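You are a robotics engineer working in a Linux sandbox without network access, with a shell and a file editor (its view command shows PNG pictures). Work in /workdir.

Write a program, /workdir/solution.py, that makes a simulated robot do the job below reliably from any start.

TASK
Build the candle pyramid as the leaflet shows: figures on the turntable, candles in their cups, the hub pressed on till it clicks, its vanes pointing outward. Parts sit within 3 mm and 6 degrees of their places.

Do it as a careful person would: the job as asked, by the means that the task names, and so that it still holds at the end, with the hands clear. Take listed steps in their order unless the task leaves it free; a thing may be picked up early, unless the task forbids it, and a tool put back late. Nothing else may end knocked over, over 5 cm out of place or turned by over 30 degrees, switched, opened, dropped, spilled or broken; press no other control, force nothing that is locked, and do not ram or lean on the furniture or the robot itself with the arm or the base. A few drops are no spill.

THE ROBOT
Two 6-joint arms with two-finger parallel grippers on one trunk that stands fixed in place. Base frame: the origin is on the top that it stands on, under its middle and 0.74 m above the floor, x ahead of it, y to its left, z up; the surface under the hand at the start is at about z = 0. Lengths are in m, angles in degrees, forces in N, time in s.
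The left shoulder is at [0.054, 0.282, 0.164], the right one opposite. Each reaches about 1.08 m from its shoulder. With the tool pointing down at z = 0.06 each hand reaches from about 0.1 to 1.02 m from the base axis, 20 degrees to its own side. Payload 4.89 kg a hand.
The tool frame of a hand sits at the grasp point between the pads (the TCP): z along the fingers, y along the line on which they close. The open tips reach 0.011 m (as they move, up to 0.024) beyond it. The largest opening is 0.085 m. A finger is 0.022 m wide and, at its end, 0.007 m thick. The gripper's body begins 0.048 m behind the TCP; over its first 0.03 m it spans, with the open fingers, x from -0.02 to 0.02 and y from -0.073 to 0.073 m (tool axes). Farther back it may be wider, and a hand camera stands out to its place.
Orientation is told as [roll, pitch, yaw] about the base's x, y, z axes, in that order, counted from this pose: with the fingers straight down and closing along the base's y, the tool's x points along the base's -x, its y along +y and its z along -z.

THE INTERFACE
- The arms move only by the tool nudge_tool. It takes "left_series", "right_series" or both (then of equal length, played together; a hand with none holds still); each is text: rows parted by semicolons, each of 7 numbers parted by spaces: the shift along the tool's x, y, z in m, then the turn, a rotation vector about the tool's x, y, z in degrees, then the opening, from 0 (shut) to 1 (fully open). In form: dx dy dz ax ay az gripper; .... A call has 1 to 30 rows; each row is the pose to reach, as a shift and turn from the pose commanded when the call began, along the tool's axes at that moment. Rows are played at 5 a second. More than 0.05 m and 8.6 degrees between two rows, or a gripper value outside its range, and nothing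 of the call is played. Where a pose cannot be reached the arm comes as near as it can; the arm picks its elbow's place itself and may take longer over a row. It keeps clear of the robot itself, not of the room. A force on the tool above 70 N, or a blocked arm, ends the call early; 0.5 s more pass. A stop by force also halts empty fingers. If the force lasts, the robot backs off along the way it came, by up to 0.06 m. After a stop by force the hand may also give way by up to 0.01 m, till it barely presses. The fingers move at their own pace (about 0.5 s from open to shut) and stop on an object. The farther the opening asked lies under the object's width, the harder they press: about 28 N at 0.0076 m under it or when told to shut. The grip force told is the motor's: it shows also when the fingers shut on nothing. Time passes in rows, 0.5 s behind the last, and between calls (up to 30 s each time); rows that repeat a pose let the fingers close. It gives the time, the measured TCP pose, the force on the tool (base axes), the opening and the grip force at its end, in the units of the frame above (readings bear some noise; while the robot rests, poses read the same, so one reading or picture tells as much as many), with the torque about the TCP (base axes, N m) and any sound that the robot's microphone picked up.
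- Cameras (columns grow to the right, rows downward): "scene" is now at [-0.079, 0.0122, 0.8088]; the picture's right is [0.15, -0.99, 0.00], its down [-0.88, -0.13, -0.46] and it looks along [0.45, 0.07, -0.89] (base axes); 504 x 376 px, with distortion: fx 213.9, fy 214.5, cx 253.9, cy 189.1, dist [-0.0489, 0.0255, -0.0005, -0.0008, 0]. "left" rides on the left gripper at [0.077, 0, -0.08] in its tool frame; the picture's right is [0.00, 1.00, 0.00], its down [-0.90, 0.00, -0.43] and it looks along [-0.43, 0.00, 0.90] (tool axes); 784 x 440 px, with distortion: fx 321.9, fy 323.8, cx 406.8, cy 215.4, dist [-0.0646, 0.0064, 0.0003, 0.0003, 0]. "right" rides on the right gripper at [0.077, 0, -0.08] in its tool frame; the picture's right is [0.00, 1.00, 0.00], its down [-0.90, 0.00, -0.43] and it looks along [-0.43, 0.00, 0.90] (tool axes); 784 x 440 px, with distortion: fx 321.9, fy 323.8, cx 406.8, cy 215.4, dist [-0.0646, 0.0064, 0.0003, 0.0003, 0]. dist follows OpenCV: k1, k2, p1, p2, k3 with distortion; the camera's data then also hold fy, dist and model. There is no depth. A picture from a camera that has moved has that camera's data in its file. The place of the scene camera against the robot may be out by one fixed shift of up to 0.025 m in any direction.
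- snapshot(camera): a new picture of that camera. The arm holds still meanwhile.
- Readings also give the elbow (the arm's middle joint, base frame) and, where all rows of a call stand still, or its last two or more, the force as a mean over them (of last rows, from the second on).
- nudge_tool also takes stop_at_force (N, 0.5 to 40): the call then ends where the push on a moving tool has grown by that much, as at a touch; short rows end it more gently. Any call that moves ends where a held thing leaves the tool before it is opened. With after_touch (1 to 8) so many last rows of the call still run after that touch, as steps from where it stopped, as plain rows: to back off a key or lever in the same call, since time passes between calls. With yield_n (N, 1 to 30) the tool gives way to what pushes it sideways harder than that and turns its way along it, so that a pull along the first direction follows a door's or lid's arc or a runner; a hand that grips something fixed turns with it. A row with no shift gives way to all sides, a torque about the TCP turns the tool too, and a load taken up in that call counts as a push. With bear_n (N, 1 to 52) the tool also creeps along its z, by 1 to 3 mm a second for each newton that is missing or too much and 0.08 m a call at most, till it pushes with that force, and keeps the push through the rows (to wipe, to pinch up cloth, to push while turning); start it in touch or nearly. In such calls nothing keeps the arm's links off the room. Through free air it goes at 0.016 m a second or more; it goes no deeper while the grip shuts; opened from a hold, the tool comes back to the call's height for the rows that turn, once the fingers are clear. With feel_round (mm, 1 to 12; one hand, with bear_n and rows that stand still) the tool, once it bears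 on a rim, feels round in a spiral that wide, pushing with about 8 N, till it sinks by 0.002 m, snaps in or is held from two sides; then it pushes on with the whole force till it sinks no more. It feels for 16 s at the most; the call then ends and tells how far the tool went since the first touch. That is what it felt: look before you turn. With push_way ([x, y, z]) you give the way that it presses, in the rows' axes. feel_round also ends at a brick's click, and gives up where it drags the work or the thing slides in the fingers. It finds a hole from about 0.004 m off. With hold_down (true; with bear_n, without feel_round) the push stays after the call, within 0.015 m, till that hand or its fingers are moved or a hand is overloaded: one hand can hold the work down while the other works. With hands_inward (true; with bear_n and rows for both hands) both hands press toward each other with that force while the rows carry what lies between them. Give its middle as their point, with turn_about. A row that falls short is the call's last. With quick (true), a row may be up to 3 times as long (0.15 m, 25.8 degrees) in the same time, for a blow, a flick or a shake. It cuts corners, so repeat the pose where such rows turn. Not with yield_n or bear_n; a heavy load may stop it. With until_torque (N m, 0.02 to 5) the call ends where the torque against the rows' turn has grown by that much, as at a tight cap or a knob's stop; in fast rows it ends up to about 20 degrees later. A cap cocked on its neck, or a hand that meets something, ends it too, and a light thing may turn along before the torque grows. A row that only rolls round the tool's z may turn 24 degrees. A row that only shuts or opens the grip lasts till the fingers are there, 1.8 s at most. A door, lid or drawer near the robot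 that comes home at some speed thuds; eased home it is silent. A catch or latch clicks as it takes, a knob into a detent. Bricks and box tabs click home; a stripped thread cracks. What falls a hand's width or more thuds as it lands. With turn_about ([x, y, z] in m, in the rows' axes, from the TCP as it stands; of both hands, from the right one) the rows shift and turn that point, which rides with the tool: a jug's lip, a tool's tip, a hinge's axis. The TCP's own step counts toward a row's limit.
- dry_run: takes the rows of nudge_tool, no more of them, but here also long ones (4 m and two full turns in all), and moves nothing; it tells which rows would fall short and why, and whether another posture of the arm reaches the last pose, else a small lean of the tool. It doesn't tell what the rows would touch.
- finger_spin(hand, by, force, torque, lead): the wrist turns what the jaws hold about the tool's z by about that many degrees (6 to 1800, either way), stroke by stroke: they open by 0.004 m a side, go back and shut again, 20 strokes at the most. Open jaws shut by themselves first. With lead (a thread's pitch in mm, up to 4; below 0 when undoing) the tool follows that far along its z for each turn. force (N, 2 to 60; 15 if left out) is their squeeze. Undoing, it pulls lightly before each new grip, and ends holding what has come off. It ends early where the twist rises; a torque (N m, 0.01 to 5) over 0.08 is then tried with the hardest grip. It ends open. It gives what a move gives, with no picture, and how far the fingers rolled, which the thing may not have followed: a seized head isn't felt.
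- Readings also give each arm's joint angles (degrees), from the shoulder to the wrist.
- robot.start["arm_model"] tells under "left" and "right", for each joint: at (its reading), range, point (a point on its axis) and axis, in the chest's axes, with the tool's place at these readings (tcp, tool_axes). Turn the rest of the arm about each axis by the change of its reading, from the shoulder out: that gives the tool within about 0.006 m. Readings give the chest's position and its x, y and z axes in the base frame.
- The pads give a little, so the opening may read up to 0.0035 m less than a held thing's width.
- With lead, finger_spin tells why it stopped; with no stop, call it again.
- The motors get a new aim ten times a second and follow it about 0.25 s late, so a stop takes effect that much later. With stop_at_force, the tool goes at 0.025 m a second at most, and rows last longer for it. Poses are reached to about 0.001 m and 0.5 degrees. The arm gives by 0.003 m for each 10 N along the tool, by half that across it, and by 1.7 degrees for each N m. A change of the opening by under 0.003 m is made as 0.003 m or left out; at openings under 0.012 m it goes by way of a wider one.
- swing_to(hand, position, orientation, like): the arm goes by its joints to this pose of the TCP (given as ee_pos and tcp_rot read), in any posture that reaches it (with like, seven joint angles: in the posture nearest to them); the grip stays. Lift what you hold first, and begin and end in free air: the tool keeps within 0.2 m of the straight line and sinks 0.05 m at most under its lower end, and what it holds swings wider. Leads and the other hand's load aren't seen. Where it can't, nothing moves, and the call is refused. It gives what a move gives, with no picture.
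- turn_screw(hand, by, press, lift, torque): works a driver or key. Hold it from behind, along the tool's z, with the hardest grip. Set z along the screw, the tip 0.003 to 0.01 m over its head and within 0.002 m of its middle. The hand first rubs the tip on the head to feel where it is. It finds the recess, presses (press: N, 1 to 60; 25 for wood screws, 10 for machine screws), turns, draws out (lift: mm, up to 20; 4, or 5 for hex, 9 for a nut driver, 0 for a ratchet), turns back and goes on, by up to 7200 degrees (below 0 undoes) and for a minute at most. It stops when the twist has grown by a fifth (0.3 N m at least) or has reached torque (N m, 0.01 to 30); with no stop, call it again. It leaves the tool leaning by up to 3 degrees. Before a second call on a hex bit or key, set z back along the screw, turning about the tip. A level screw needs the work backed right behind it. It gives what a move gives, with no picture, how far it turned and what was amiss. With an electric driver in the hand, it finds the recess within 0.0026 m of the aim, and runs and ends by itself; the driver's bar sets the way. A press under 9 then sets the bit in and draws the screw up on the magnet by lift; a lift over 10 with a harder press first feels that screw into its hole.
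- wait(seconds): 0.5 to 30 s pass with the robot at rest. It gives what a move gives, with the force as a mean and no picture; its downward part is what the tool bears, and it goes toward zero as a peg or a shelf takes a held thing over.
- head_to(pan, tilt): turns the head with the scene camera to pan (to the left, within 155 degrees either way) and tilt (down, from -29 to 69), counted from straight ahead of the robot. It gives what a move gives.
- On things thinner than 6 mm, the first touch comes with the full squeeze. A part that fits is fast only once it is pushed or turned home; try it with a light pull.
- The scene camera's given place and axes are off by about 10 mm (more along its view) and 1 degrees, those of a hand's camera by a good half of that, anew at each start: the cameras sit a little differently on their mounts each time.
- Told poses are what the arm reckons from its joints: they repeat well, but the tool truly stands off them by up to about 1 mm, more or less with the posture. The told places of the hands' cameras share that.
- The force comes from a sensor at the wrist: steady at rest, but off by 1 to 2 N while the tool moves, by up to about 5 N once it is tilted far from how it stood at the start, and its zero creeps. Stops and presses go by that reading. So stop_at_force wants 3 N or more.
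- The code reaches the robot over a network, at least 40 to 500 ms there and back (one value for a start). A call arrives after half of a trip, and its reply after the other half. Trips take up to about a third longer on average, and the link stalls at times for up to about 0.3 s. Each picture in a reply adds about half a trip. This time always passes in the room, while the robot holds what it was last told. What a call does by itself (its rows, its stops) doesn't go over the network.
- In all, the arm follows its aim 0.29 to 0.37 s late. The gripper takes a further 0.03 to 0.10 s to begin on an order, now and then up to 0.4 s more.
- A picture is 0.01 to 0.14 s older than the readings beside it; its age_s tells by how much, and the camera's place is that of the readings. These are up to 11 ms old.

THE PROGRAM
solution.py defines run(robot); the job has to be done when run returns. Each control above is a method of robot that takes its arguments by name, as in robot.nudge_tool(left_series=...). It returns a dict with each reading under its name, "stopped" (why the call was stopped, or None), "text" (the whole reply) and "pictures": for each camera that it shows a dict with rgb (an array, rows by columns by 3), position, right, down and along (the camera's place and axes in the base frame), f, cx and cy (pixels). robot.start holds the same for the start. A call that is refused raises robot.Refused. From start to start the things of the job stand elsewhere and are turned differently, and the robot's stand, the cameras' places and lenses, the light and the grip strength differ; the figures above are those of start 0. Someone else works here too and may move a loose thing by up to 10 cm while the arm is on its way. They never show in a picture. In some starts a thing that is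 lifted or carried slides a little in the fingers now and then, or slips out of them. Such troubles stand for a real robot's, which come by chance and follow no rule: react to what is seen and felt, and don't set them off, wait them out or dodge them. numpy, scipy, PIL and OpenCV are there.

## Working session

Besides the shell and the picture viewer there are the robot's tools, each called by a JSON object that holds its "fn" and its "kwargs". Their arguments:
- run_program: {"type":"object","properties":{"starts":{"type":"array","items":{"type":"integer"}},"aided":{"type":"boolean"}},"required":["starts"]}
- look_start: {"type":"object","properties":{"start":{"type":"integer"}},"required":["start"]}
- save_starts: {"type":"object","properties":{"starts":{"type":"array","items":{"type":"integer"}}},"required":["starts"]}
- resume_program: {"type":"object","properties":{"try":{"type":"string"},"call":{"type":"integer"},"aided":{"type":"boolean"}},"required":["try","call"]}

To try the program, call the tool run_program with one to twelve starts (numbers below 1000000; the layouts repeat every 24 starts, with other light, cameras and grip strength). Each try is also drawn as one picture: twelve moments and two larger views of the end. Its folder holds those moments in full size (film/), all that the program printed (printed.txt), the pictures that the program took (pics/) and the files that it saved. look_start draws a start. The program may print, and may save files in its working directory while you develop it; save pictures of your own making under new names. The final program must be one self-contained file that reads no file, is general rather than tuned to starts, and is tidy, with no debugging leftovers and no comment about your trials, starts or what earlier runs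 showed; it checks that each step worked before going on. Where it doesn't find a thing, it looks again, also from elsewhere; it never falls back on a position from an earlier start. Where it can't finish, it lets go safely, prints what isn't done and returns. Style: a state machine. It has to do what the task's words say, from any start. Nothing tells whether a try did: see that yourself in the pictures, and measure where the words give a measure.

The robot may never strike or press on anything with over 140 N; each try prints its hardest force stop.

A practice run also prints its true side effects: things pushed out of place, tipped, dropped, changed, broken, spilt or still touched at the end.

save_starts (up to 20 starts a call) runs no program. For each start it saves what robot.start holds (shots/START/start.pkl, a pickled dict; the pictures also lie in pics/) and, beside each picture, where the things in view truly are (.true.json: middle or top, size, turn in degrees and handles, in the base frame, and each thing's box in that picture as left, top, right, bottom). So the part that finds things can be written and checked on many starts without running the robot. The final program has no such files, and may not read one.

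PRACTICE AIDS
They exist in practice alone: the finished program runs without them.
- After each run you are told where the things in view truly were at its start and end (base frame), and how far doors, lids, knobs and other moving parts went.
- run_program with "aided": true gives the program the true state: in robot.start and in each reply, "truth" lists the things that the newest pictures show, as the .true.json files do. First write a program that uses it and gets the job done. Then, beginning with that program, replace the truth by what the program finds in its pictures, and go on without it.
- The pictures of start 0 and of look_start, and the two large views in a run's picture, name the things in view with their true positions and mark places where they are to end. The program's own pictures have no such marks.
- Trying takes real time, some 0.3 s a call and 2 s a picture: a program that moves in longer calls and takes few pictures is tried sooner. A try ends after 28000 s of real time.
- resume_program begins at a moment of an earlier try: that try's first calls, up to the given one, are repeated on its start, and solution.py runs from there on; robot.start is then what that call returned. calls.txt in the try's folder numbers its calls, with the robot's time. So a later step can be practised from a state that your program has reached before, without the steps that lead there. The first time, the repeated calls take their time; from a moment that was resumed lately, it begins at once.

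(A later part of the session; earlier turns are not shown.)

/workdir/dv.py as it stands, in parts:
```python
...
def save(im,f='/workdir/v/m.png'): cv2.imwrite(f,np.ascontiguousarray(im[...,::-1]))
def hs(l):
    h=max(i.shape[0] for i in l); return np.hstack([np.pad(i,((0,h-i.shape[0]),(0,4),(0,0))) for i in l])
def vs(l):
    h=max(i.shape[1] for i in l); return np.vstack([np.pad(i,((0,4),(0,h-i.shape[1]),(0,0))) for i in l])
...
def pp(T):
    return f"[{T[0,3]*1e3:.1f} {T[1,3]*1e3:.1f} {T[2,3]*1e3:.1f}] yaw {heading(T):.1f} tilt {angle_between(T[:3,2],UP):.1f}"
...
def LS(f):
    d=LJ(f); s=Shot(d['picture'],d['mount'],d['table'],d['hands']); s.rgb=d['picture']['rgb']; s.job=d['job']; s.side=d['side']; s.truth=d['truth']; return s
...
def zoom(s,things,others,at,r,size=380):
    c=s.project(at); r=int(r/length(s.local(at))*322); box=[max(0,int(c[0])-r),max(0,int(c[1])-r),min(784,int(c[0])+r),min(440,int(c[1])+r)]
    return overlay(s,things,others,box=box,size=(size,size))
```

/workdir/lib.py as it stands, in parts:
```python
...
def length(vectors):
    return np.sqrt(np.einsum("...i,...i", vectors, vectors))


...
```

{"fn": "run_program", "kwargs": {"starts": [72,73,74,75,76,77,78,80,81,82], "aided": true}}

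```text
start 72: the program ran to its end; ended at 2159 s after 902 calls; force stops 0; side effects: none; picture: runs/028_start72/film.png
truly, at the start (base frame, m): pyramid base middle [0.281, 0.045, 0.017], turned 9.0 degrees; turntable middle [0.26, 0.225, 0.108], turned -90.0 degrees; turned fir middle [0.176, 0.497, 0.028], turned 179.0 degrees; snowman middle [0.237, 0.323, 0.023], turned -175.0 degrees; turned post middle [0.391, 0.431, 0.093], turned -74.0 degrees; turned post middle [0.403, 0.387, 0.093], turned -74.0 degrees; small candle middle [0.415, 0.343, 0.044], turned -74.0 degrees; small candle middle [0.428, 0.298, 0.044], turned -74.0 degrees; small candle middle [0.44, 0.254, 0.044], turned -74.0 degrees; small candle middle [0.452, 0.21, 0.044], turned -74.0 degrees; crossbar middle [0.353, -0.367, 0.006], turned -53.0 degrees; fan vane middle [0.256, -0.165, 0.018], turned -28.0 degrees; fan vane middle [0.228, -0.22, 0.018], turned -28.0 degrees; fan vane middle [0.199, -0.275, 0.018], turned -28.0 degrees; fan vane middle [0.542, -0.095, 0.018], turned -22.0 degrees; fan vane middle [0.519, -0.153, 0.018], turned -22.0 degrees
truly, at the end (base frame, m): pyramid base middle [0.281, 0.045, 0.017], turned 9.0 degrees; turntable middle [0.281, 0.045, 0.116], turned -170.0 degrees; turned fir middle [0.275, 0.077, 0.071], turned -54.0 degrees; snowman middle [0.287, 0.012, 0.066], turned -151.0 degrees; turned post middle [0.352, 0.057, 0.101], turned -53.0 degrees; turned post middle [0.21, 0.033, 0.101], turned -97.0 degrees; small candle middle [0.326, 0.108, 0.052], turned -141.0 degrees; small candle middle [0.218, 0.09, 0.052], turned -133.0 degrees; small candle middle [0.235, -0.019, 0.052], turned -8.0 degrees; small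 candle middle [0.344, -0.001, 0.052], turned -36.0 degrees; crossbar middle [0.281, 0.045, 0.176], turned 9.0 degrees; fan vane middle [0.238, 0.096, 0.228], turned 130.0 degrees; fan vane middle [0.235, -0.213, 0.017], turned -39.0 degrees; fan vane middle [0.259, -0.018, 0.229], turned -110.0 degrees; fan vane middle [0.304, 0.108, 0.228], turned 70.0 degrees; fan vane middle [0.522, -0.151, 0.017], turned -25.0 degrees
GRIP: the vane is not where it was
GRIP: the vane is not where it was
GRIP: the vane is not where it was
GRIP: the vane is not where it was
GRIP: the vane is not where it was
GRIP: the vane is not where it was
GRIP: the vane is not where it was
GRIP: the vane is not where it was
GRIP: the vane is not where it was
GRIP: the vane is not where it was
GRIP: the vane is not where it was
GRIP: the vane is not where it was
Not in place: vane, vane.
done 15 calls 902 real 2001 cpu 237

start 73: the program ran to its end; ended at 1445 s after 701 calls; force stops 0; side effects: none; picture: runs/028_start73/film.png
truly, at the start (base frame, m): pyramid base middle [0.332, -0.075, 0.017], turned 88.0 degrees; turntable middle [0.209, 0.253, 0.1], turned -124.0 degrees; turned fir middle [0.488, 0.358, 0.028], turned -98.0 degrees; snowman middle [0.371, 0.422, 0.023], turned -89.0 degrees; turned post middle [0.405, 0.315, 0.093], turned -88.0 degrees; turned post middle [0.407, 0.269, 0.093], turned -88.0 degrees; small candle middle [0.409, 0.223, 0.044], turned -88.0 degrees; small candle middle [0.411, 0.177, 0.044], turned -88.0 degrees; small candle middle [0.413, 0.131, 0.044], turned -88.0 degrees; small candle middle [0.414, 0.085, 0.044], turned -88.0 degrees; crossbar middle [0.427, -0.472, 0.006], turned -169.0 degrees; fan vane middle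 [0.278, -0.265, 0.018], turned -15.0 degrees; fan vane middle [0.263, -0.325, 0.018], turned -15.0 degrees; fan vane middle [0.247, -0.385, 0.018], turned -15.0 degrees; fan vane middle [0.443, -0.228, 0.018], turned 2.0 degrees; fan vane middle [0.446, -0.29, 0.018], turned 2.0 degrees
truly, at the end (base frame, m): pyramid base middle [0.332, -0.075, 0.017], turned 87.0 degrees; turntable middle [0.332, -0.075, 0.116], turned -93.0 degrees; turned fir middle [0.299, -0.073, 0.071], turned 98.0 degrees; snowman middle [0.365, -0.076, 0.065], turned 78.0 degrees; turned post middle [0.328, -0.147, 0.101], turned 136.0 degrees; turned post middle [0.335, -0.003, 0.101], turned 24.0 degrees; small candle middle [0.274, -0.127, 0.052], turned -71.0 degrees; small candle middle [0.389, -0.022, 0.052], turned 93.0 degrees; small candle middle [0.279, -0.017, 0.052], turned 6.0 degrees; small candle middle [0.384, -0.132, 0.052], turned 104.0 degrees; crossbar middle [0.332, -0.075, 0.176], turned -93.0 degrees; fan vane middle [0.388, -0.112, 0.228], turned -33.0 degrees; fan vane middle [0.273, -0.105, 0.229], turned -153.0 degrees; fan vane middle [0.391, -0.045, 0.229], turned 27.0 degrees; fan vane middle [0.336, -0.009, 0.229], turned 87.0 degrees; fan vane middle [0.328, -0.142, 0.228], turned -93.0 degrees
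GRIP: the snowman is not where it was
CHECK: the candle does not sit right
The pyramid is built.
done 17 calls 701 real 1602 cpu 180

start 74: the program ran to its end; ended at 2333 s after 986 calls; force stops 0; side effects: none; picture: runs/028_start74/film.png
truly, at the start (base frame, m): pyramid base middle [0.372, 0.018, 0.017], turned -90.0 degrees; turntable middle [0.053, 0.127, 0.093], turned -106.0 degrees; turned fir middle [0.579, 0.401, 0.028], turned 117.0 degrees; snowman middle [0.234, 0.344, 0.023], turned 82.0 degrees; turned post middle [0.379, 0.454, 0.093], turned -86.0 degrees; turned post middle [0.382, 0.408, 0.093], turned -86.0 degrees; small candle middle [0.385, 0.362, 0.044], turned -86.0 degrees; small candle middle [0.389, 0.316, 0.044], turned -86.0 degrees; small candle middle [0.392, 0.27, 0.044], turned -86.0 degrees; small candle middle [0.395, 0.224, 0.044], turned -86.0 degrees; crossbar middle [0.436, -0.387, 0.006], turned 38.0 degrees; fan vane middle [0.182, -0.079, 0.018], turned 7.0 degrees; fan vane middle [0.19, -0.141, 0.018], turned 7.0 degrees; fan vane middle [0.198, -0.202, 0.018], turned 7.0 degrees; fan vane middle [0.462, -0.144, 0.018], turned -1.0 degrees; fan vane middle [0.461, -0.206, 0.018], turned -1.0 degrees
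truly, at the end (base frame, m): pyramid base middle [0.372, 0.018, 0.017], turned -89.0 degrees; turntable middle [0.372, 0.017, 0.116], turned 91.0 degrees; turned fir middle [0.339, 0.017, 0.071], turned 168.0 degrees; snowman middle [0.405, 0.018, 0.066], turned -177.0 degrees; turned post middle [0.371, 0.09, 0.101], turned 166.0 degrees; turned post middle [0.373, -0.054, 0.101], turned -155.0 degrees; small candle middle [0.316, 0.072, 0.052], turned -16.0 degrees; small candle middle [0.426, 0.073, 0.052], turned -151.0 degrees; small candle middle [0.427, -0.037, 0.052], turned 96.0 degrees; small candle middle [0.317, -0.038, 0.052], turned -118.0 degrees; crossbar middle [0.372, 0.018, 0.176], turned 91.0 degrees; fan vane middle [0.313, 0.05, 0.228], turned 151.0 degrees; fan vane middle [0.429, 0.051, 0.229], turned 31.0 degrees; fan vane middle [0.372, -0.049, 0.228], turned -89.0 degrees; fan vane middle [0.314, -0.017, 0.228], turned -149.0 degrees; fan vane middle [0.429, -0.016, 0.229], turned -29.0 degrees
GRIP: the snowman is not where it was
GRIP: the vane is not where it was
GRIP: the vane is not where it was
GRIP: the vane is not where it was
GRIP: the vane is not where it was
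GRIP: the vane is not where it was
GRIP: the vane is not where it was
GRIP: the vane is not where it was
GRIP: the vane is not where it was
Not in place: vane.
done 16 calls 986 real 2324 cpu 477

start 75: the program ran to its end; ended at 1628 s after 767 calls; force stops 0; side effects: none; picture: runs/028_start75/film.png
truly, at the start (base frame, m): pyramid base middle [0.283, -0.072, 0.017], turned -85.0 degrees; turntable middle [0.17, 0.122, 0.108], turned -94.0 degrees; turned fir middle [0.258, 0.262, 0.028], turned -136.0 degrees; snowman middle [0.358, 0.402, 0.023], turned -41.0 degrees; turned post middle [0.378, 0.307, 0.093], turned -79.0 degrees; turned post middle [0.387, 0.262, 0.093], turned -79.0 degrees; small candle middle [0.396, 0.217, 0.044], turned -79.0 degrees; small candle middle [0.405, 0.172, 0.044], turned -79.0 degrees; small candle middle [0.414, 0.127, 0.044], turned -79.0 degrees; small candle middle [0.423, 0.082, 0.044], turned -79.0 degrees; crossbar middle [0.351, -0.571, 0.006], turned 155.0 degrees; fan vane middle [0.279, -0.251, 0.018], turned -20.0 degrees; fan vane middle [0.258, -0.309, 0.018], turned -20.0 degrees; fan vane middle [0.237, -0.368, 0.018], turned -20.0 degrees; fan vane middle [0.526, -0.219, 0.018], turned 7.0 degrees; fan vane middle [0.534, -0.281, 0.018], turned 7.0 degrees
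truly, at the end (base frame, m): pyramid base middle [0.283, -0.072, 0.017], turned -85.0 degrees; turntable middle [0.284, -0.072, 0.116], turned 95.0 degrees; turned fir middle [0.316, -0.07, 0.071], turned -49.0 degrees; snowman middle [0.251, -0.075, 0.066], turned -62.0 degrees; turned post middle [0.289, -0.144, 0.101], turned -121.0 degrees; turned post middle [0.277, -0.001, 0.101], turned 2.0 degrees; small candle middle [0.224, -0.022, 0.052], turned -86.0 degrees; small candle middle [0.333, -0.013, 0.052], turned 153.0 degrees; small candle middle [0.234, -0.132, 0.052], turned -28.0 degrees; small candle middle [0.343, -0.123, 0.052], turned 131.0 degrees; crossbar middle [0.283, -0.073, 0.176], turned 95.0 degrees; fan vane middle [0.229, -0.111, 0.229], turned -145.0 degrees; fan vane middle [0.344, -0.1, 0.228], turned -25.0 degrees; fan vane middle [0.223, -0.044, 0.229], turned 155.0 degrees; fan vane middle [0.338, -0.034, 0.228], turned 35.0 degrees; fan vane middle [0.29, -0.139, 0.229], turned -85.0 degrees
GRIP: the vane is not where it was
GRIP: the vane is not where it was
GRIP: the vane is not where it was
GRIP: the vane is not where it was
The pyramid is built.
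done 17 calls 767 real 1740 cpu 206

start 76: the program ran to its end; ended at 3606 s after 1457 calls; force stops 0; side effects: none; picture: runs/028_start76/film.png
truly, at the start (base frame, m): pyramid base middle [0.305, -0.067, 0.017], turned -83.0 degrees; turntable middle [0.105, 0.2, 0.093], turned -89.0 degrees; turned fir middle [0.187, 0.074, 0.028], turned -74.0 degrees; snowman middle [0.129, 0.028, 0.023], turned 176.0 degrees; turned post middle [0.296, 0.338, 0.093], turned -82.0 degrees; turned post middle [0.303, 0.293, 0.093], turned -82.0 degrees; small candle middle [0.309, 0.247, 0.044], turned -82.0 degrees; small candle middle [0.316, 0.202, 0.044], turned -82.0 degrees; small candle middle [0.322, 0.156, 0.044], turned -82.0 degrees; small candle middle [0.329, 0.11, 0.044], turned -82.0 degrees; crossbar middle [0.376, -0.502, 0.006], turned -62.0 degrees; fan vane middle [0.121, -0.184, 0.018], turned 18.0 degrees; fan vane middle [0.14, -0.243, 0.018], turned 18.0 degrees; fan vane middle [0.16, -0.302, 0.018], turned 18.0 degrees; fan vane middle [0.42, -0.25, 0.018], turned -1.0 degrees; fan vane middle [0.42, -0.312, 0.018], turned -1.0 degrees
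truly, at the end (base frame, m): pyramid base middle [0.306, -0.067, 0.017], turned -83.0 degrees; turntable middle [0.306, -0.067, 0.116], turned 100.0 degrees; turned fir middle [0.274, -0.073, 0.071], turned 83.0 degrees; snowman middle [0.339, -0.062, 0.066], turned 179.0 degrees; turned post middle [0.297, 0.004, 0.101], turned 3.0 degrees; turned post middle [0.315, -0.139, 0.101], turned 76.0 degrees; small candle middle [0.354, -0.005, 0.052], turned -39.0 degrees; small candle middle [0.244, -0.02, 0.052], turned 28.0 degrees; small candle middle [0.368, -0.115, 0.052], turned 167.0 degrees; small candle middle [0.258, -0.129, 0.052], turned 134.0 degrees; crossbar middle [0.306, -0.067, 0.176], turned -83.0 degrees; fan vane middle [0.254, -0.109, 0.228], turned -141.0 degrees; fan vane middle [0.357, -0.024, 0.229], turned 39.0 degrees; fan vane middle [0.156, -0.3, 0.017], turned 2.0 degrees; fan vane middle [0.317, -0.133, 0.229], turned -81.0 degrees; fan vane middle [0.424, -0.302, 0.017], turned -14.0 degrees
GRIP: the fir is not where it was
CHECK: the candle does not sit right
GRIP: the vane is not where it was
GRIP: the vane is not where it was
GRIP: the vane is not where it was
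GRIP: the vane is not where it was
GRIP: the vane is not where it was
GRIP: the vane is not where it was
GRIP: the vane is not where it was
GRIP: the vane is not where it was
GRIP: the vane is not where it was
GRIP: the vane is not where it was
GRIP: the vane is not where it was
GRIP: the vane is not where it was
Not in place: vane, vane.
done 15 calls 1457 real 3529 cpu 969

start 77: the program ran to its end; ended at 1370 s after 647 calls; force stops 0; side effects: none; picture: runs/028_start77/film.png
truly, at the start (base frame, m): pyramid base middle [0.224, -0.083, 0.017], turned -92.0 degrees; turntable middle [0.238, 0.229, 0.1], turned 124.0 degrees; turned fir middle [0.319, 0.402, 0.028], turned -33.0 degrees; snowman middle [0.22, 0.363, 0.023], turned -62.0 degrees; turned post middle [0.397, 0.226, 0.093], turned -85.0 degrees; turned post middle [0.401, 0.18, 0.093], turned -85.0 degrees; small candle middle [0.405, 0.134, 0.044], turned -85.0 degrees; small candle middle [0.409, 0.088, 0.044], turned -85.0 degrees; small candle middle [0.413, 0.043, 0.044], turned -85.0 degrees; small candle middle [0.417, -0.003, 0.044], turned -85.0 degrees; crossbar middle [0.452, -0.505, 0.006], turned 94.0 degrees; fan vane middle [0.29, -0.222, 0.018], turned 0.0 degrees; fan vane middle [0.29, -0.284, 0.018], turned 0.0 degrees; fan vane middle [0.29, -0.347, 0.018], turned 0.0 degrees; fan vane middle [0.51, -0.201, 0.018], turned -14.0 degrees; fan vane middle [0.496, -0.261, 0.018], turned -14.0 degrees
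truly, at the end (base frame, m): pyramid base middle [0.225, -0.083, 0.017], turned -92.0 degrees; turntable middle [0.225, -0.083, 0.116], turned -93.0 degrees; turned fir middle [0.192, -0.081, 0.071], turned -121.0 degrees; snowman middle [0.258, -0.084, 0.066], turned -14.0 degrees; turned post middle [0.222, -0.154, 0.101], turned 165.0 degrees; turned post middle [0.228, -0.011, 0.101], turned -163.0 degrees; small candle middle [0.282, -0.03, 0.052], turned 135.0 degrees; small candle middle [0.278, -0.14, 0.052], turned 94.0 degrees; small candle middle [0.168, -0.135, 0.052], turned -169.0 degrees; small candle middle [0.172, -0.025, 0.052], turned -164.0 degrees; crossbar middle [0.225, -0.082, 0.176], turned 88.0 degrees; fan vane middle [0.228, -0.016, 0.229], turned 87.0 degrees; fan vane middle [0.166, -0.113, 0.228], turned -153.0 degrees; fan vane middle [0.284, -0.052, 0.229], turned 27.0 degrees; fan vane middle [0.222, -0.149, 0.228], turned -93.0 degrees; fan vane middle [0.169, -0.047, 0.228], turned 147.0 degrees
The pyramid is built.
done 17 calls 647 real 1561 cpu 170

start 78: the program ran to its end; ended at 763 s after 300 calls; force stops 0; side effects: none; picture: runs/028_start78/film.png
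truly, at the start (base frame, m): pyramid base middle [0.317, -0.064, 0.017], turned -91.0 degrees; turntable middle [0.197, 0.248, 0.1], turned 81.0 degrees; turned fir middle [0.205, 0.388, 0.028], turned 46.0 degrees; snowman middle [0.318, 0.225, 0.023], turned 56.0 degrees; turned post middle [0.433, 0.323, 0.093], turned -95.0 degrees; turned post middle [0.428, 0.277, 0.093], turned -95.0 degrees; small candle middle [0.424, 0.232, 0.044], turned -95.0 degrees; small candle middle [0.42, 0.186, 0.044], turned -95.0 degrees; small candle middle [0.416, 0.14, 0.044], turned -95.0 degrees; small candle middle [0.412, 0.094, 0.044], turned -95.0 degrees; crossbar middle [0.407, -0.491, 0.006], turned 93.0 degrees; fan vane middle [0.285, -0.264, 0.018], turned -20.0 degrees; fan vane middle [0.264, -0.323, 0.018], turned -19.0 degrees; fan vane middle [0.244, -0.381, 0.018], turned -19.0 degrees; fan vane middle [0.523, -0.224, 0.018], turned -17.0 degrees; fan vane middle [0.505, -0.283, 0.018], turned -17.0 degrees
truly, at the end (base frame, m): pyramid base middle [0.317, -0.064, 0.017], turned -91.0 degrees; turntable middle [0.32, -0.064, 0.116], turned 88.0 degrees; turned fir middle [0.323, 0.194, 0.011], turned 66.0 degrees; snowman middle [0.351, -0.065, 0.065], turned 149.0 degrees; turned post middle [0.433, 0.323, 0.093], turned -95.0 degrees; turned post middle [0.428, 0.277, 0.093], turned -95.0 degrees; small candle middle [0.424, 0.232, 0.044], turned -95.0 degrees; small candle middle [0.42, 0.186, 0.044], turned -95.0 degrees; small candle middle [0.416, 0.14, 0.044], turned -95.0 degrees; small candle middle [0.412, 0.094, 0.044], turned -95.0 degrees; crossbar middle [0.407, -0.491, 0.006], turned 93.0 degrees; fan vane middle [0.285, -0.264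, 0.018], turned -20.0 degrees; fan vane middle [0.264, -0.323, 0.018], turned -19.0 degrees; fan vane middle [0.244, -0.381, 0.018], turned -19.0 degrees; fan vane middle [0.523, -0.224, 0.018], turned -17.0 degrees; fan vane middle [0.505, -0.283, 0.018], turned -17.0 degrees
CARRY: the left arm was held up: stopped in row 5 (left hand): the held thing left the tool; the commanded pose is now the measured one
The turntable has slipped out.
GRIP: the fir is not where it was
CARRY: the left arm was held up: stopped in row 21 (left hand): the held thing left the tool; the commanded pose is now the measured one
The fir has slipped out.
APPROACH: there is no way to take the fir
APPROACH: there is no way to take the fir
APPROACH: there is no way to take the fir
APPROACH: there is no way to take the fir
APPROACH: there is no way to take the fir
APPROACH: there is no way to take the fir
Not in place: fir, post, post, crossbar, candle, candle, candle, candle, hub, vane, vane, vane, vane, vane, vane.
done 2 calls 300 real 804 cpu 138

start 80: the program ran to its end; ended at 1280 s after 635 calls; force stops 0; side effects: none; picture: runs/028_start80/film.png
truly, at the start (base frame, m): pyramid base middle [0.306, 0.019, 0.017], turned -90.0 degrees; turntable middle [0.051, 0.163, 0.1], turned -50.0 degrees; turned post middle [0.439, 0.401, 0.093], turned -97.0 degrees; turned post middle [0.433, 0.356, 0.093], turned -97.0 degrees; small candle middle [0.427, 0.31, 0.044], turned -97.0 degrees; small candle middle [0.422, 0.264, 0.044], turned -97.0 degrees; small candle middle [0.416, 0.219, 0.044], turned -97.0 degrees; small candle middle [0.41, 0.173, 0.044], turned -97.0 degrees; crossbar middle [0.24, -0.417, 0.006], turned -20.0 degrees; fan vane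 middle [0.19, -0.123, 0.018], turned 4.0 degrees; fan vane middle [0.195, -0.185, 0.018], turned 5.0 degrees; fan vane middle [0.2, -0.247, 0.018], turned 5.0 degrees; fan vane middle [0.45, -0.184, 0.018], turned -37.0 degrees; fan vane middle [0.413, -0.234, 0.018], turned -37.0 degrees; fan vane middle [0.376, -0.283, 0.018], turned -36.0 degrees; fan hub middle [0.506, -0.391, 0.012], turned -129.0 degrees
truly, at the end (base frame, m): pyramid base middle [0.306, 0.019, 0.017], turned -90.0 degrees; turntable middle [0.306, 0.019, 0.116], turned 88.0 degrees; turned fir middle [0.339, 0.018, 0.071], turned -26.0 degrees; snowman middle [0.273, 0.02, 0.066], turned -112.0 degrees; turned post middle [0.305, -0.053, 0.101], turned -163.0 degrees; turned post middle [0.306, 0.091, 0.101], turned 64.0 degrees; small candle middle [0.251, 0.075, 0.052], turned -46.0 degrees; small candle middle [0.361, 0.074, 0.052], turned 122.0 degrees; small candle middle [0.25, -0.036, 0.052], turned -59.0 degrees; small candle middle [0.36, -0.037, 0.052], turned 98.0 degrees; crossbar middle [0.306, 0.019, 0.176], turned 89.0 degrees; fan vane middle [0.308, 0.086, 0.229], turned 88.0 degrees; fan vane middle [0.363, -0.015, 0.228], turned -32.0 degrees; fan vane middle [0.304, -0.047, 0.229], turned -92.0 degrees; fan vane middle [0.364, 0.051, 0.228], turned 29.0 degrees; fan vane middle [0.247, -0.013, 0.229], turned -151.0 degrees
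The pyramid is built.
done 17 calls 635 real 1500 cpu 161

start 81: the program ran to its end; ended at 2163 s after 1062 calls; force stops 0; side effects: none; picture: runs/028_start81/film.png
truly, at the start (base frame, m): pyramid base middle [0.314, -0.073, 0.017], turned -98.0 degrees; turntable middle [0.271, 0.403, 0.1], turned -66.0 degrees; turned fir middle [0.128, 0.228, 0.028], turned 59.0 degrees; snowman middle [0.456, 0.17, 0.023], turned -178.0 degrees; turned post middle [0.398, 0.346, 0.093], turned -90.0 degrees; turned post middle [0.398, 0.3, 0.093], turned -90.0 degrees; small candle middle [0.398, 0.254, 0.044], turned -90.0 degrees; small candle middle [0.397, 0.208, 0.044], turned -90.0 degrees; small candle middle [0.397, 0.162, 0.044], turned -90.0 degrees; small candle middle [0.396, 0.116, 0.044], turned -90.0 degrees; crossbar middle [0.343, -0.53, 0.006], turned 31.0 degrees; fan vane middle [0.29, -0.222, 0.018], turned 0.0 degrees; fan vane middle [0.29, -0.284, 0.018], turned 0.0 degrees; fan vane middle [0.29, -0.347, 0.018], turned 0.0 degrees; fan vane middle [0.508, -0.253, 0.018], turned -17.0 degrees; fan vane middle [0.49, -0.313, 0.018], turned -17.0 degrees
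truly, at the end (base frame, m): pyramid base middle [0.314, -0.073, 0.017], turned -98.0 degrees; turntable middle [0.314, -0.073, 0.116], turned 83.0 degrees; turned fir middle [0.282, -0.069, 0.071], turned -58.0 degrees; snowman middle [0.347, -0.077, 0.066], turned 5.0 degrees; turned post middle [0.324, -0.002, 0.101], turned 39.0 degrees; turned post middle [0.305, -0.144, 0.101], turned -71.0 degrees; small candle middle [0.267, -0.011, 0.052], turned 58.0 degrees; small candle middle [0.376, -0.025, 0.052], turned 137.0 degrees; small candle middle [0.362, -0.135, 0.052], turned 154.0 degrees; small candle middle [0.253, -0.12, 0.052], turned 143.0 degrees; crossbar middle [0.315, -0.073, 0.176], turned 83.0 degrees; fan vane middle [0.253, -0.099, 0.228], turned -157.0 degrees; fan vane middle [0.306, -0.139, 0.229], turned -97.0 degrees; fan vane middle [0.291, -0.344, 0.017], turned -7.0 degrees; fan vane middle [0.51, -0.252, 0.017], turned -19.0 degrees; fan vane middle [0.376, -0.047, 0.229], turned 23.0 degrees
CARRY: there is no way to the seat
CARRY: there is no way to the seat
GRIP: the post is not where it was
GRIP: the crossbar is not where it was
CHECK: the candle does not sit right
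GRIP: the fingers shut to 18.9 mm
GRIP: the vane is not where it was
GRIP: the vane is not where it was
GRIP: the vane is not where it was
GRIP: the vane is not where it was
GRIP: the vane is not where it was
GRIP: the vane is not where it was
GRIP: the vane is not where it was
GRIP: the vane is not where it was
GRIP: the vane is not where it was
GRIP: the vane is not where it was
GRIP: the vane is not where it was
GRIP: the vane is not where it was
Not in place: vane, vane, vane.
done 14 calls 1062 real 2157 cpu 315

start 82: the program ran to its end; ended at 2123 s after 958 calls; force stops 0; side effects: none; picture: runs/028_start82/film.png
truly, at the start (base frame, m): pyramid base middle [0.275, -0.065, 0.017], turned -90.0 degrees; turntable middle [0.117, 0.209, 0.1], turned 80.0 degrees; snowman middle [0.099, -0.095, 0.023], turned -180.0 degrees; turned post middle [0.371, 0.341, 0.093], turned -96.0 degrees; turned post middle [0.366, 0.295, 0.093], turned -96.0 degrees; small candle middle [0.361, 0.249, 0.044], turned -96.0 degrees; small candle middle [0.356, 0.203, 0.044], turned -96.0 degrees; small candle middle [0.351, 0.158, 0.044], turned -96.0 degrees; small candle middle [0.346, 0.112, 0.044], turned -96.0 degrees; crossbar middle [0.411, -0.446, 0.006], turned 62.0 degrees; fan vane middle [0.224, -0.264, 0.018], turned 7.0 degrees; fan vane middle [0.232, -0.326, 0.018], turned 7.0 degrees; fan vane middle [0.24, -0.387, 0.018], turned 7.0 degrees; fan vane middle [0.498, -0.183, 0.018], turned 1.0 degrees; fan vane middle [0.5, -0.245, 0.018], turned 1.0 degrees; fan vane middle [0.502, -0.307, 0.018], turned 1.0 degrees
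truly, at the end (base frame, m): pyramid base middle [0.277, -0.067, 0.017], turned -90.0 degrees; turntable middle [0.277, -0.067, 0.116], turned -82.0 degrees; turned fir middle [0.31, -0.063, 0.071], turned 74.0 degrees; snowman middle [0.245, -0.071, 0.066], turned 46.0 degrees; turned post middle [0.278, 0.005, 0.101], turned 41.0 degrees; turned post middle [0.277, -0.139, 0.101], turned -149.0 degrees; small candle middle [0.222, -0.012, 0.052], turned -46.0 degrees; small candle middle [0.332, -0.012, 0.052], turned -137.0 degrees; small candle middle [0.222, -0.122, 0.052], turned -30.0 degrees; small candle middle [0.332, -0.123, 0.052], turned 159.0 degrees; crossbar middle [0.277, -0.067, 0.176], turned -90.0 degrees; fan vane middle [0.286, -0.133, 0.229], turned -82.0 degrees; fan vane middle [0.33, -0.026, 0.228], turned 37.0 degrees; fan vane middle [0.24, -0.384, 0.017], turned 4.0 degrees; fan vane middle [0.216, -0.041, 0.229], turned 158.0 degrees; fan vane middle [0.269, -0.001, 0.228], turned 98.0 degrees
BACK_OUT: the turntable does not go in
BACK_OUT: the turntable does not go in
BACK_OUT: the turntable does not go in
GRIP: the vane is not where it was
Not in place: vane.
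done 16 calls 958 real 2362 cpu 438
```

```bash
cd /workdir; for r in 72 74 75 76 81 82; do echo == $r; grep -B7 "PRINT GRIP: the vane" runs/028_start$r/log.txt | grep "look\|agree vane\|PRINT" | cut -c1-120 | head -14; done
```

```text
== 72
    #483 look r [264.5 -163.0 112.8] yaw 151.3 tilt 23.6 off aim [-0.7 -0.3  0.4]
      agree vane 0.18 [210.7 -143.3 17.4] yaw -27.4 tilt 16.5
PRINT GRIP: the vane is not where it was
    #514 look r [270.5 -161.7 112.2] yaw 142.4 tilt 23.7 off aim [ 0.2 -0.7 -0.1]
      agree vane 0.43 [217.2 -129.1 17.8] yaw -37.2 tilt 15.6
PRINT GRIP: the vane is not where it was
    #545 look r [269.9 -161.5 112.3] yaw 142.2 tilt 24.0 off aim [-0.7 -0.  -0.1]
      agree vane 0.39 [218.5 -128.8 17.7] yaw -37.9 tilt 15.5
PRINT GRIP: the vane is not where it was
    #576 look r [261.7 -154.6 116.3] yaw 142.8 tilt 16.6 off aim [ 0.2 -0.3 -0.1]
      agree vane 0.38 [216.4 -128.1 17.7] yaw -37.1 tilt 15.6
PRINT GRIP: the vane is not where it was
    #668 look r [528.3 -149.5 112.3] yaw 157.5 tilt 23.8 off aim [ 0.7  0.8 -0.1]
      agree vane 0.29 [472.8 -133.7 17.5] yaw -22.4 tilt 16.7
== 74
    #622 look r [456.7 -256.8 116.7] yaw 178.2 tilt 16.9 off aim [ 0.1 -0.2  1. ]
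      agree vane 0.38 [407.0 -265.6 17.2] yaw 1.3 tilt 16.6
PRINT GRIP: the vane is not where it was
    #693 look r [457.9 -255.4 118.0] yaw 174.2 tilt 16.0 off aim [0.1 0.1 1. ]
      agree vane 0.42 [406.7 -258.2 18.2] yaw -5.4 tilt 15.8
PRINT GRIP: the vane is not where it was
    #731 look r [469.3 -258.3 112.3] yaw 175.4 tilt 23.6 off aim [ 0.1 -0.9 -0.5]
      agree vane 0.45 [407.6 -258.3 18.0] yaw -5.5 tilt 16.2
PRINT GRIP: the vane is not where it was
    #772 look r [469.5 -258.7 112.9] yaw 173.0 tilt 23.6 off aim [ 0.5 -1.1 -0. ]
      agree vane 0.45 [407.2 -258.2 18.1] yaw -5.4 tilt 15.6
PRINT GRIP: the vane is not where it was
    #807 look r [447.2 -256.4 121.4] yaw 176.4 tilt 9.1 off aim [-0.8 -0.5 -0.4]
      agree vane 0.40 [406.3 -258.9 17.9] yaw -4.4 tilt 16.0
== 75
    #473 look r [267.4 -307.1 113.6] yaw 158.4 tilt 23.4 off aim [-0.3 -0.2  1.2]
      agree vane 0.20 [210.3 -292.7 17.4] yaw -20.3 tilt 16.6
PRINT GRIP: the vane is not where it was
    #504 look r [270.8 -302.6 113.1] yaw 149.8 tilt 24.2 off aim [-0.6 -0.1  0.8]
      agree vane 0.37 [214.5 -276.7 17.7] yaw -30.6 tilt 15.9
PRINT GRIP: the vane is not where it was
    #535 look r [271.2 -302.6 112.6] yaw 149.6 tilt 23.5 off aim [-0.1  0.   0.2]
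      agree vane 0.37 [214.7 -276.7 17.8] yaw -30.5 tilt 15.6
PRINT GRIP: the vane is not where it was
    #596 look r [287.8 -248.8 112.4] yaw -21.6 tilt 23.7 off aim [-0.8  0.4  0. ]
      agree vane 0.22 [235.7 -230.8 17.3] yaw -22.8 tilt 16.5
PRINT GRIP: the vane is not where it was
== 76
    #599 look r [198.4 -286.2 84.1] yaw -165.2 tilt 52.9 off aim [ 0.5 -0.1 -0.5]
      agree vane 0.24 [106.7 -318.5 17.9] yaw 16.9 tilt 15.6
PRINT GRIP: the vane is not where it was
    #745 look r [209.2 -295.3 74.2] yaw 173.9 tilt 60.7 off aim [ 0.1 -0.4 -1.1]
      agree vane 0.61 [104.7 -300.6 18.1] yaw -0.2 tilt 14.1
    #747 look r [146.3 -296.6 44.0] yaw 171.0 tilt 58.1 off aim [-0.2  0.1 -0.1]
      agree vane 0.32 [105.5 -299.7 18.1] yaw -1.4 tilt 14.3
PRINT GRIP: the vane is not where it was
    #779 look r [209.5 -294.4 75.5] yaw 174.3 tilt 60.8 off aim [0.9 0.8 0.3]
      agree vane 0.58 [104.9 -300.7 18.1] yaw 0.1 tilt 13.8
    #781 look r [146.8 -296.6 44.3] yaw 171.9 tilt 57.5 off aim [0.2 0.  0. ]
      agree vane 0.30 [105.3 -299.7 18.1] yaw -1.0 tilt 14.0
PRINT GRIP: the vane is not where it was
    #813 look r [209.5 -294.5 75.4] yaw 174.2 tilt 60.8 off aim [1.1 0.7 0.2]
== 81
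    #659 look r [518.5 -250.3 112.7] yaw 162.0 tilt 23.7 off aim [-0.  -0.5  0.7]
      agree vane 0.41 [456.7 -239.5 17.3] yaw -14.6 tilt 15.7
PRINT GRIP: the vane is not where it was
    #690 look r [520.6 -249.2 111.9] yaw 157.1 tilt 23.8 off aim [ 0.7 -0.  -0.4]
      agree vane 0.48 [460.3 -232.6 17.8] yaw -21.5 tilt 15.7
    #692 look r [488.9 -240.9 49.0] yaw 158.1 tilt 22.9 off aim [-0.2 -0.4 -0. ]
      agree vane 0.37 [456.5 -231.8 17.8] yaw -20.8 tilt 15.7
PRINT GRIP: the vane is not where it was
    #724 look r [519.7 -249.3 111.8] yaw 156.6 tilt 23.7 off aim [-0.2 -0.3 -0.4]
      agree vane 0.47 [460.1 -232.2 17.7] yaw -21.6 tilt 15.6
    #726 look r [489.4 -240.3 49.0] yaw 158.0 tilt 22.8 off aim [0.6 0.  0.1]
      agree vane 0.35 [457.0 -231.3 17.7] yaw -21.1 tilt 15.5
PRINT GRIP: the vane is not where it was
    #758 look r [520.0 -249.3 112.5] yaw 157.2 tilt 23.9 off aim [-0.1 -0.2  0.3]
== 82
    #869 look r [246.7 -382.1 112.4] yaw 5.9 tilt 23.8 off aim [-0.6  0.1 -0.1]
      agree vane 0.40 [191.9 -390.0 17.8] yaw 5.9 tilt 13.9
PRINT GRIP: the vane is not where it was
```

```bash
cd /workdir && export OMP_NUM_THREADS=1 && cat > t.py <<'E'
from dv import *
ims=[]
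for r,n in ((72,483),(72,514),(74,622),(76,745),(81,690),(82,869)):
    s=LS(f'runs/028_start{r}/shot_{n:04d}.pkl'); j=s.job
    print(r,n,pp(j.part.pose),[ (t['centre'],t['size'],t['yaw'],t['tilt'],t['foot_top_z']) for t in s.truth if t['name']=='fan vane' and length(np.array(t['centre'])-j.part.middle)<0.075])
    ims.append(zoom(s,[j.part],j.cell.things,j.part.middle,0.08,size=480))
save(vs([hs(ims[:3]),hs(ims[3:])]))
E
python t.py
```

```text
72 483 [210.1 -143.7 17.5] yaw -28.0 tilt 16.4 [([0.26, -0.162, 0.017], [0.106, 0.034, 0.029], -35.0, 40, [-0.022, 0.055]), ([0.232, -0.217, 0.017], [0.106, 0.034, 0.029], -33.0, 40, [-0.022, 0.055])]
72 514 [219.6 -131.2 17.7] yaw -37.0 tilt 16.5 [([0.26, -0.162, 0.017], [0.106, 0.034, 0.029], -35.0, 40, [-0.022, 0.055]), ([0.232, -0.217, 0.017], [0.106, 0.034, 0.029], -33.0, 40, [-0.022, 0.055])]
74 622 [409.3 -265.1 17.2] yaw -1.6 tilt 16.8 []
76 745 [104.6 -297.8 17.9] yaw -1.3 tilt 16.4 [([0.156, -0.3, 0.017], [0.106, 0.034, 0.029], 2.0, 46, [-0.021, 0.055])]
81 690 [463.3 -233.1 17.7] yaw -22.3 tilt 16.6 [([0.51, -0.252, 0.017], [0.106, 0.034, 0.029], -19.0, 37, [-0.022, 0.056])]
82 869 [190.1 -393.5 17.6] yaw 6.3 tilt 16.1 [([0.24, -0.384, 0.017], [0.106, 0.034, 0.029], 4.0, 37, [-0.022, 0.055])]
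```

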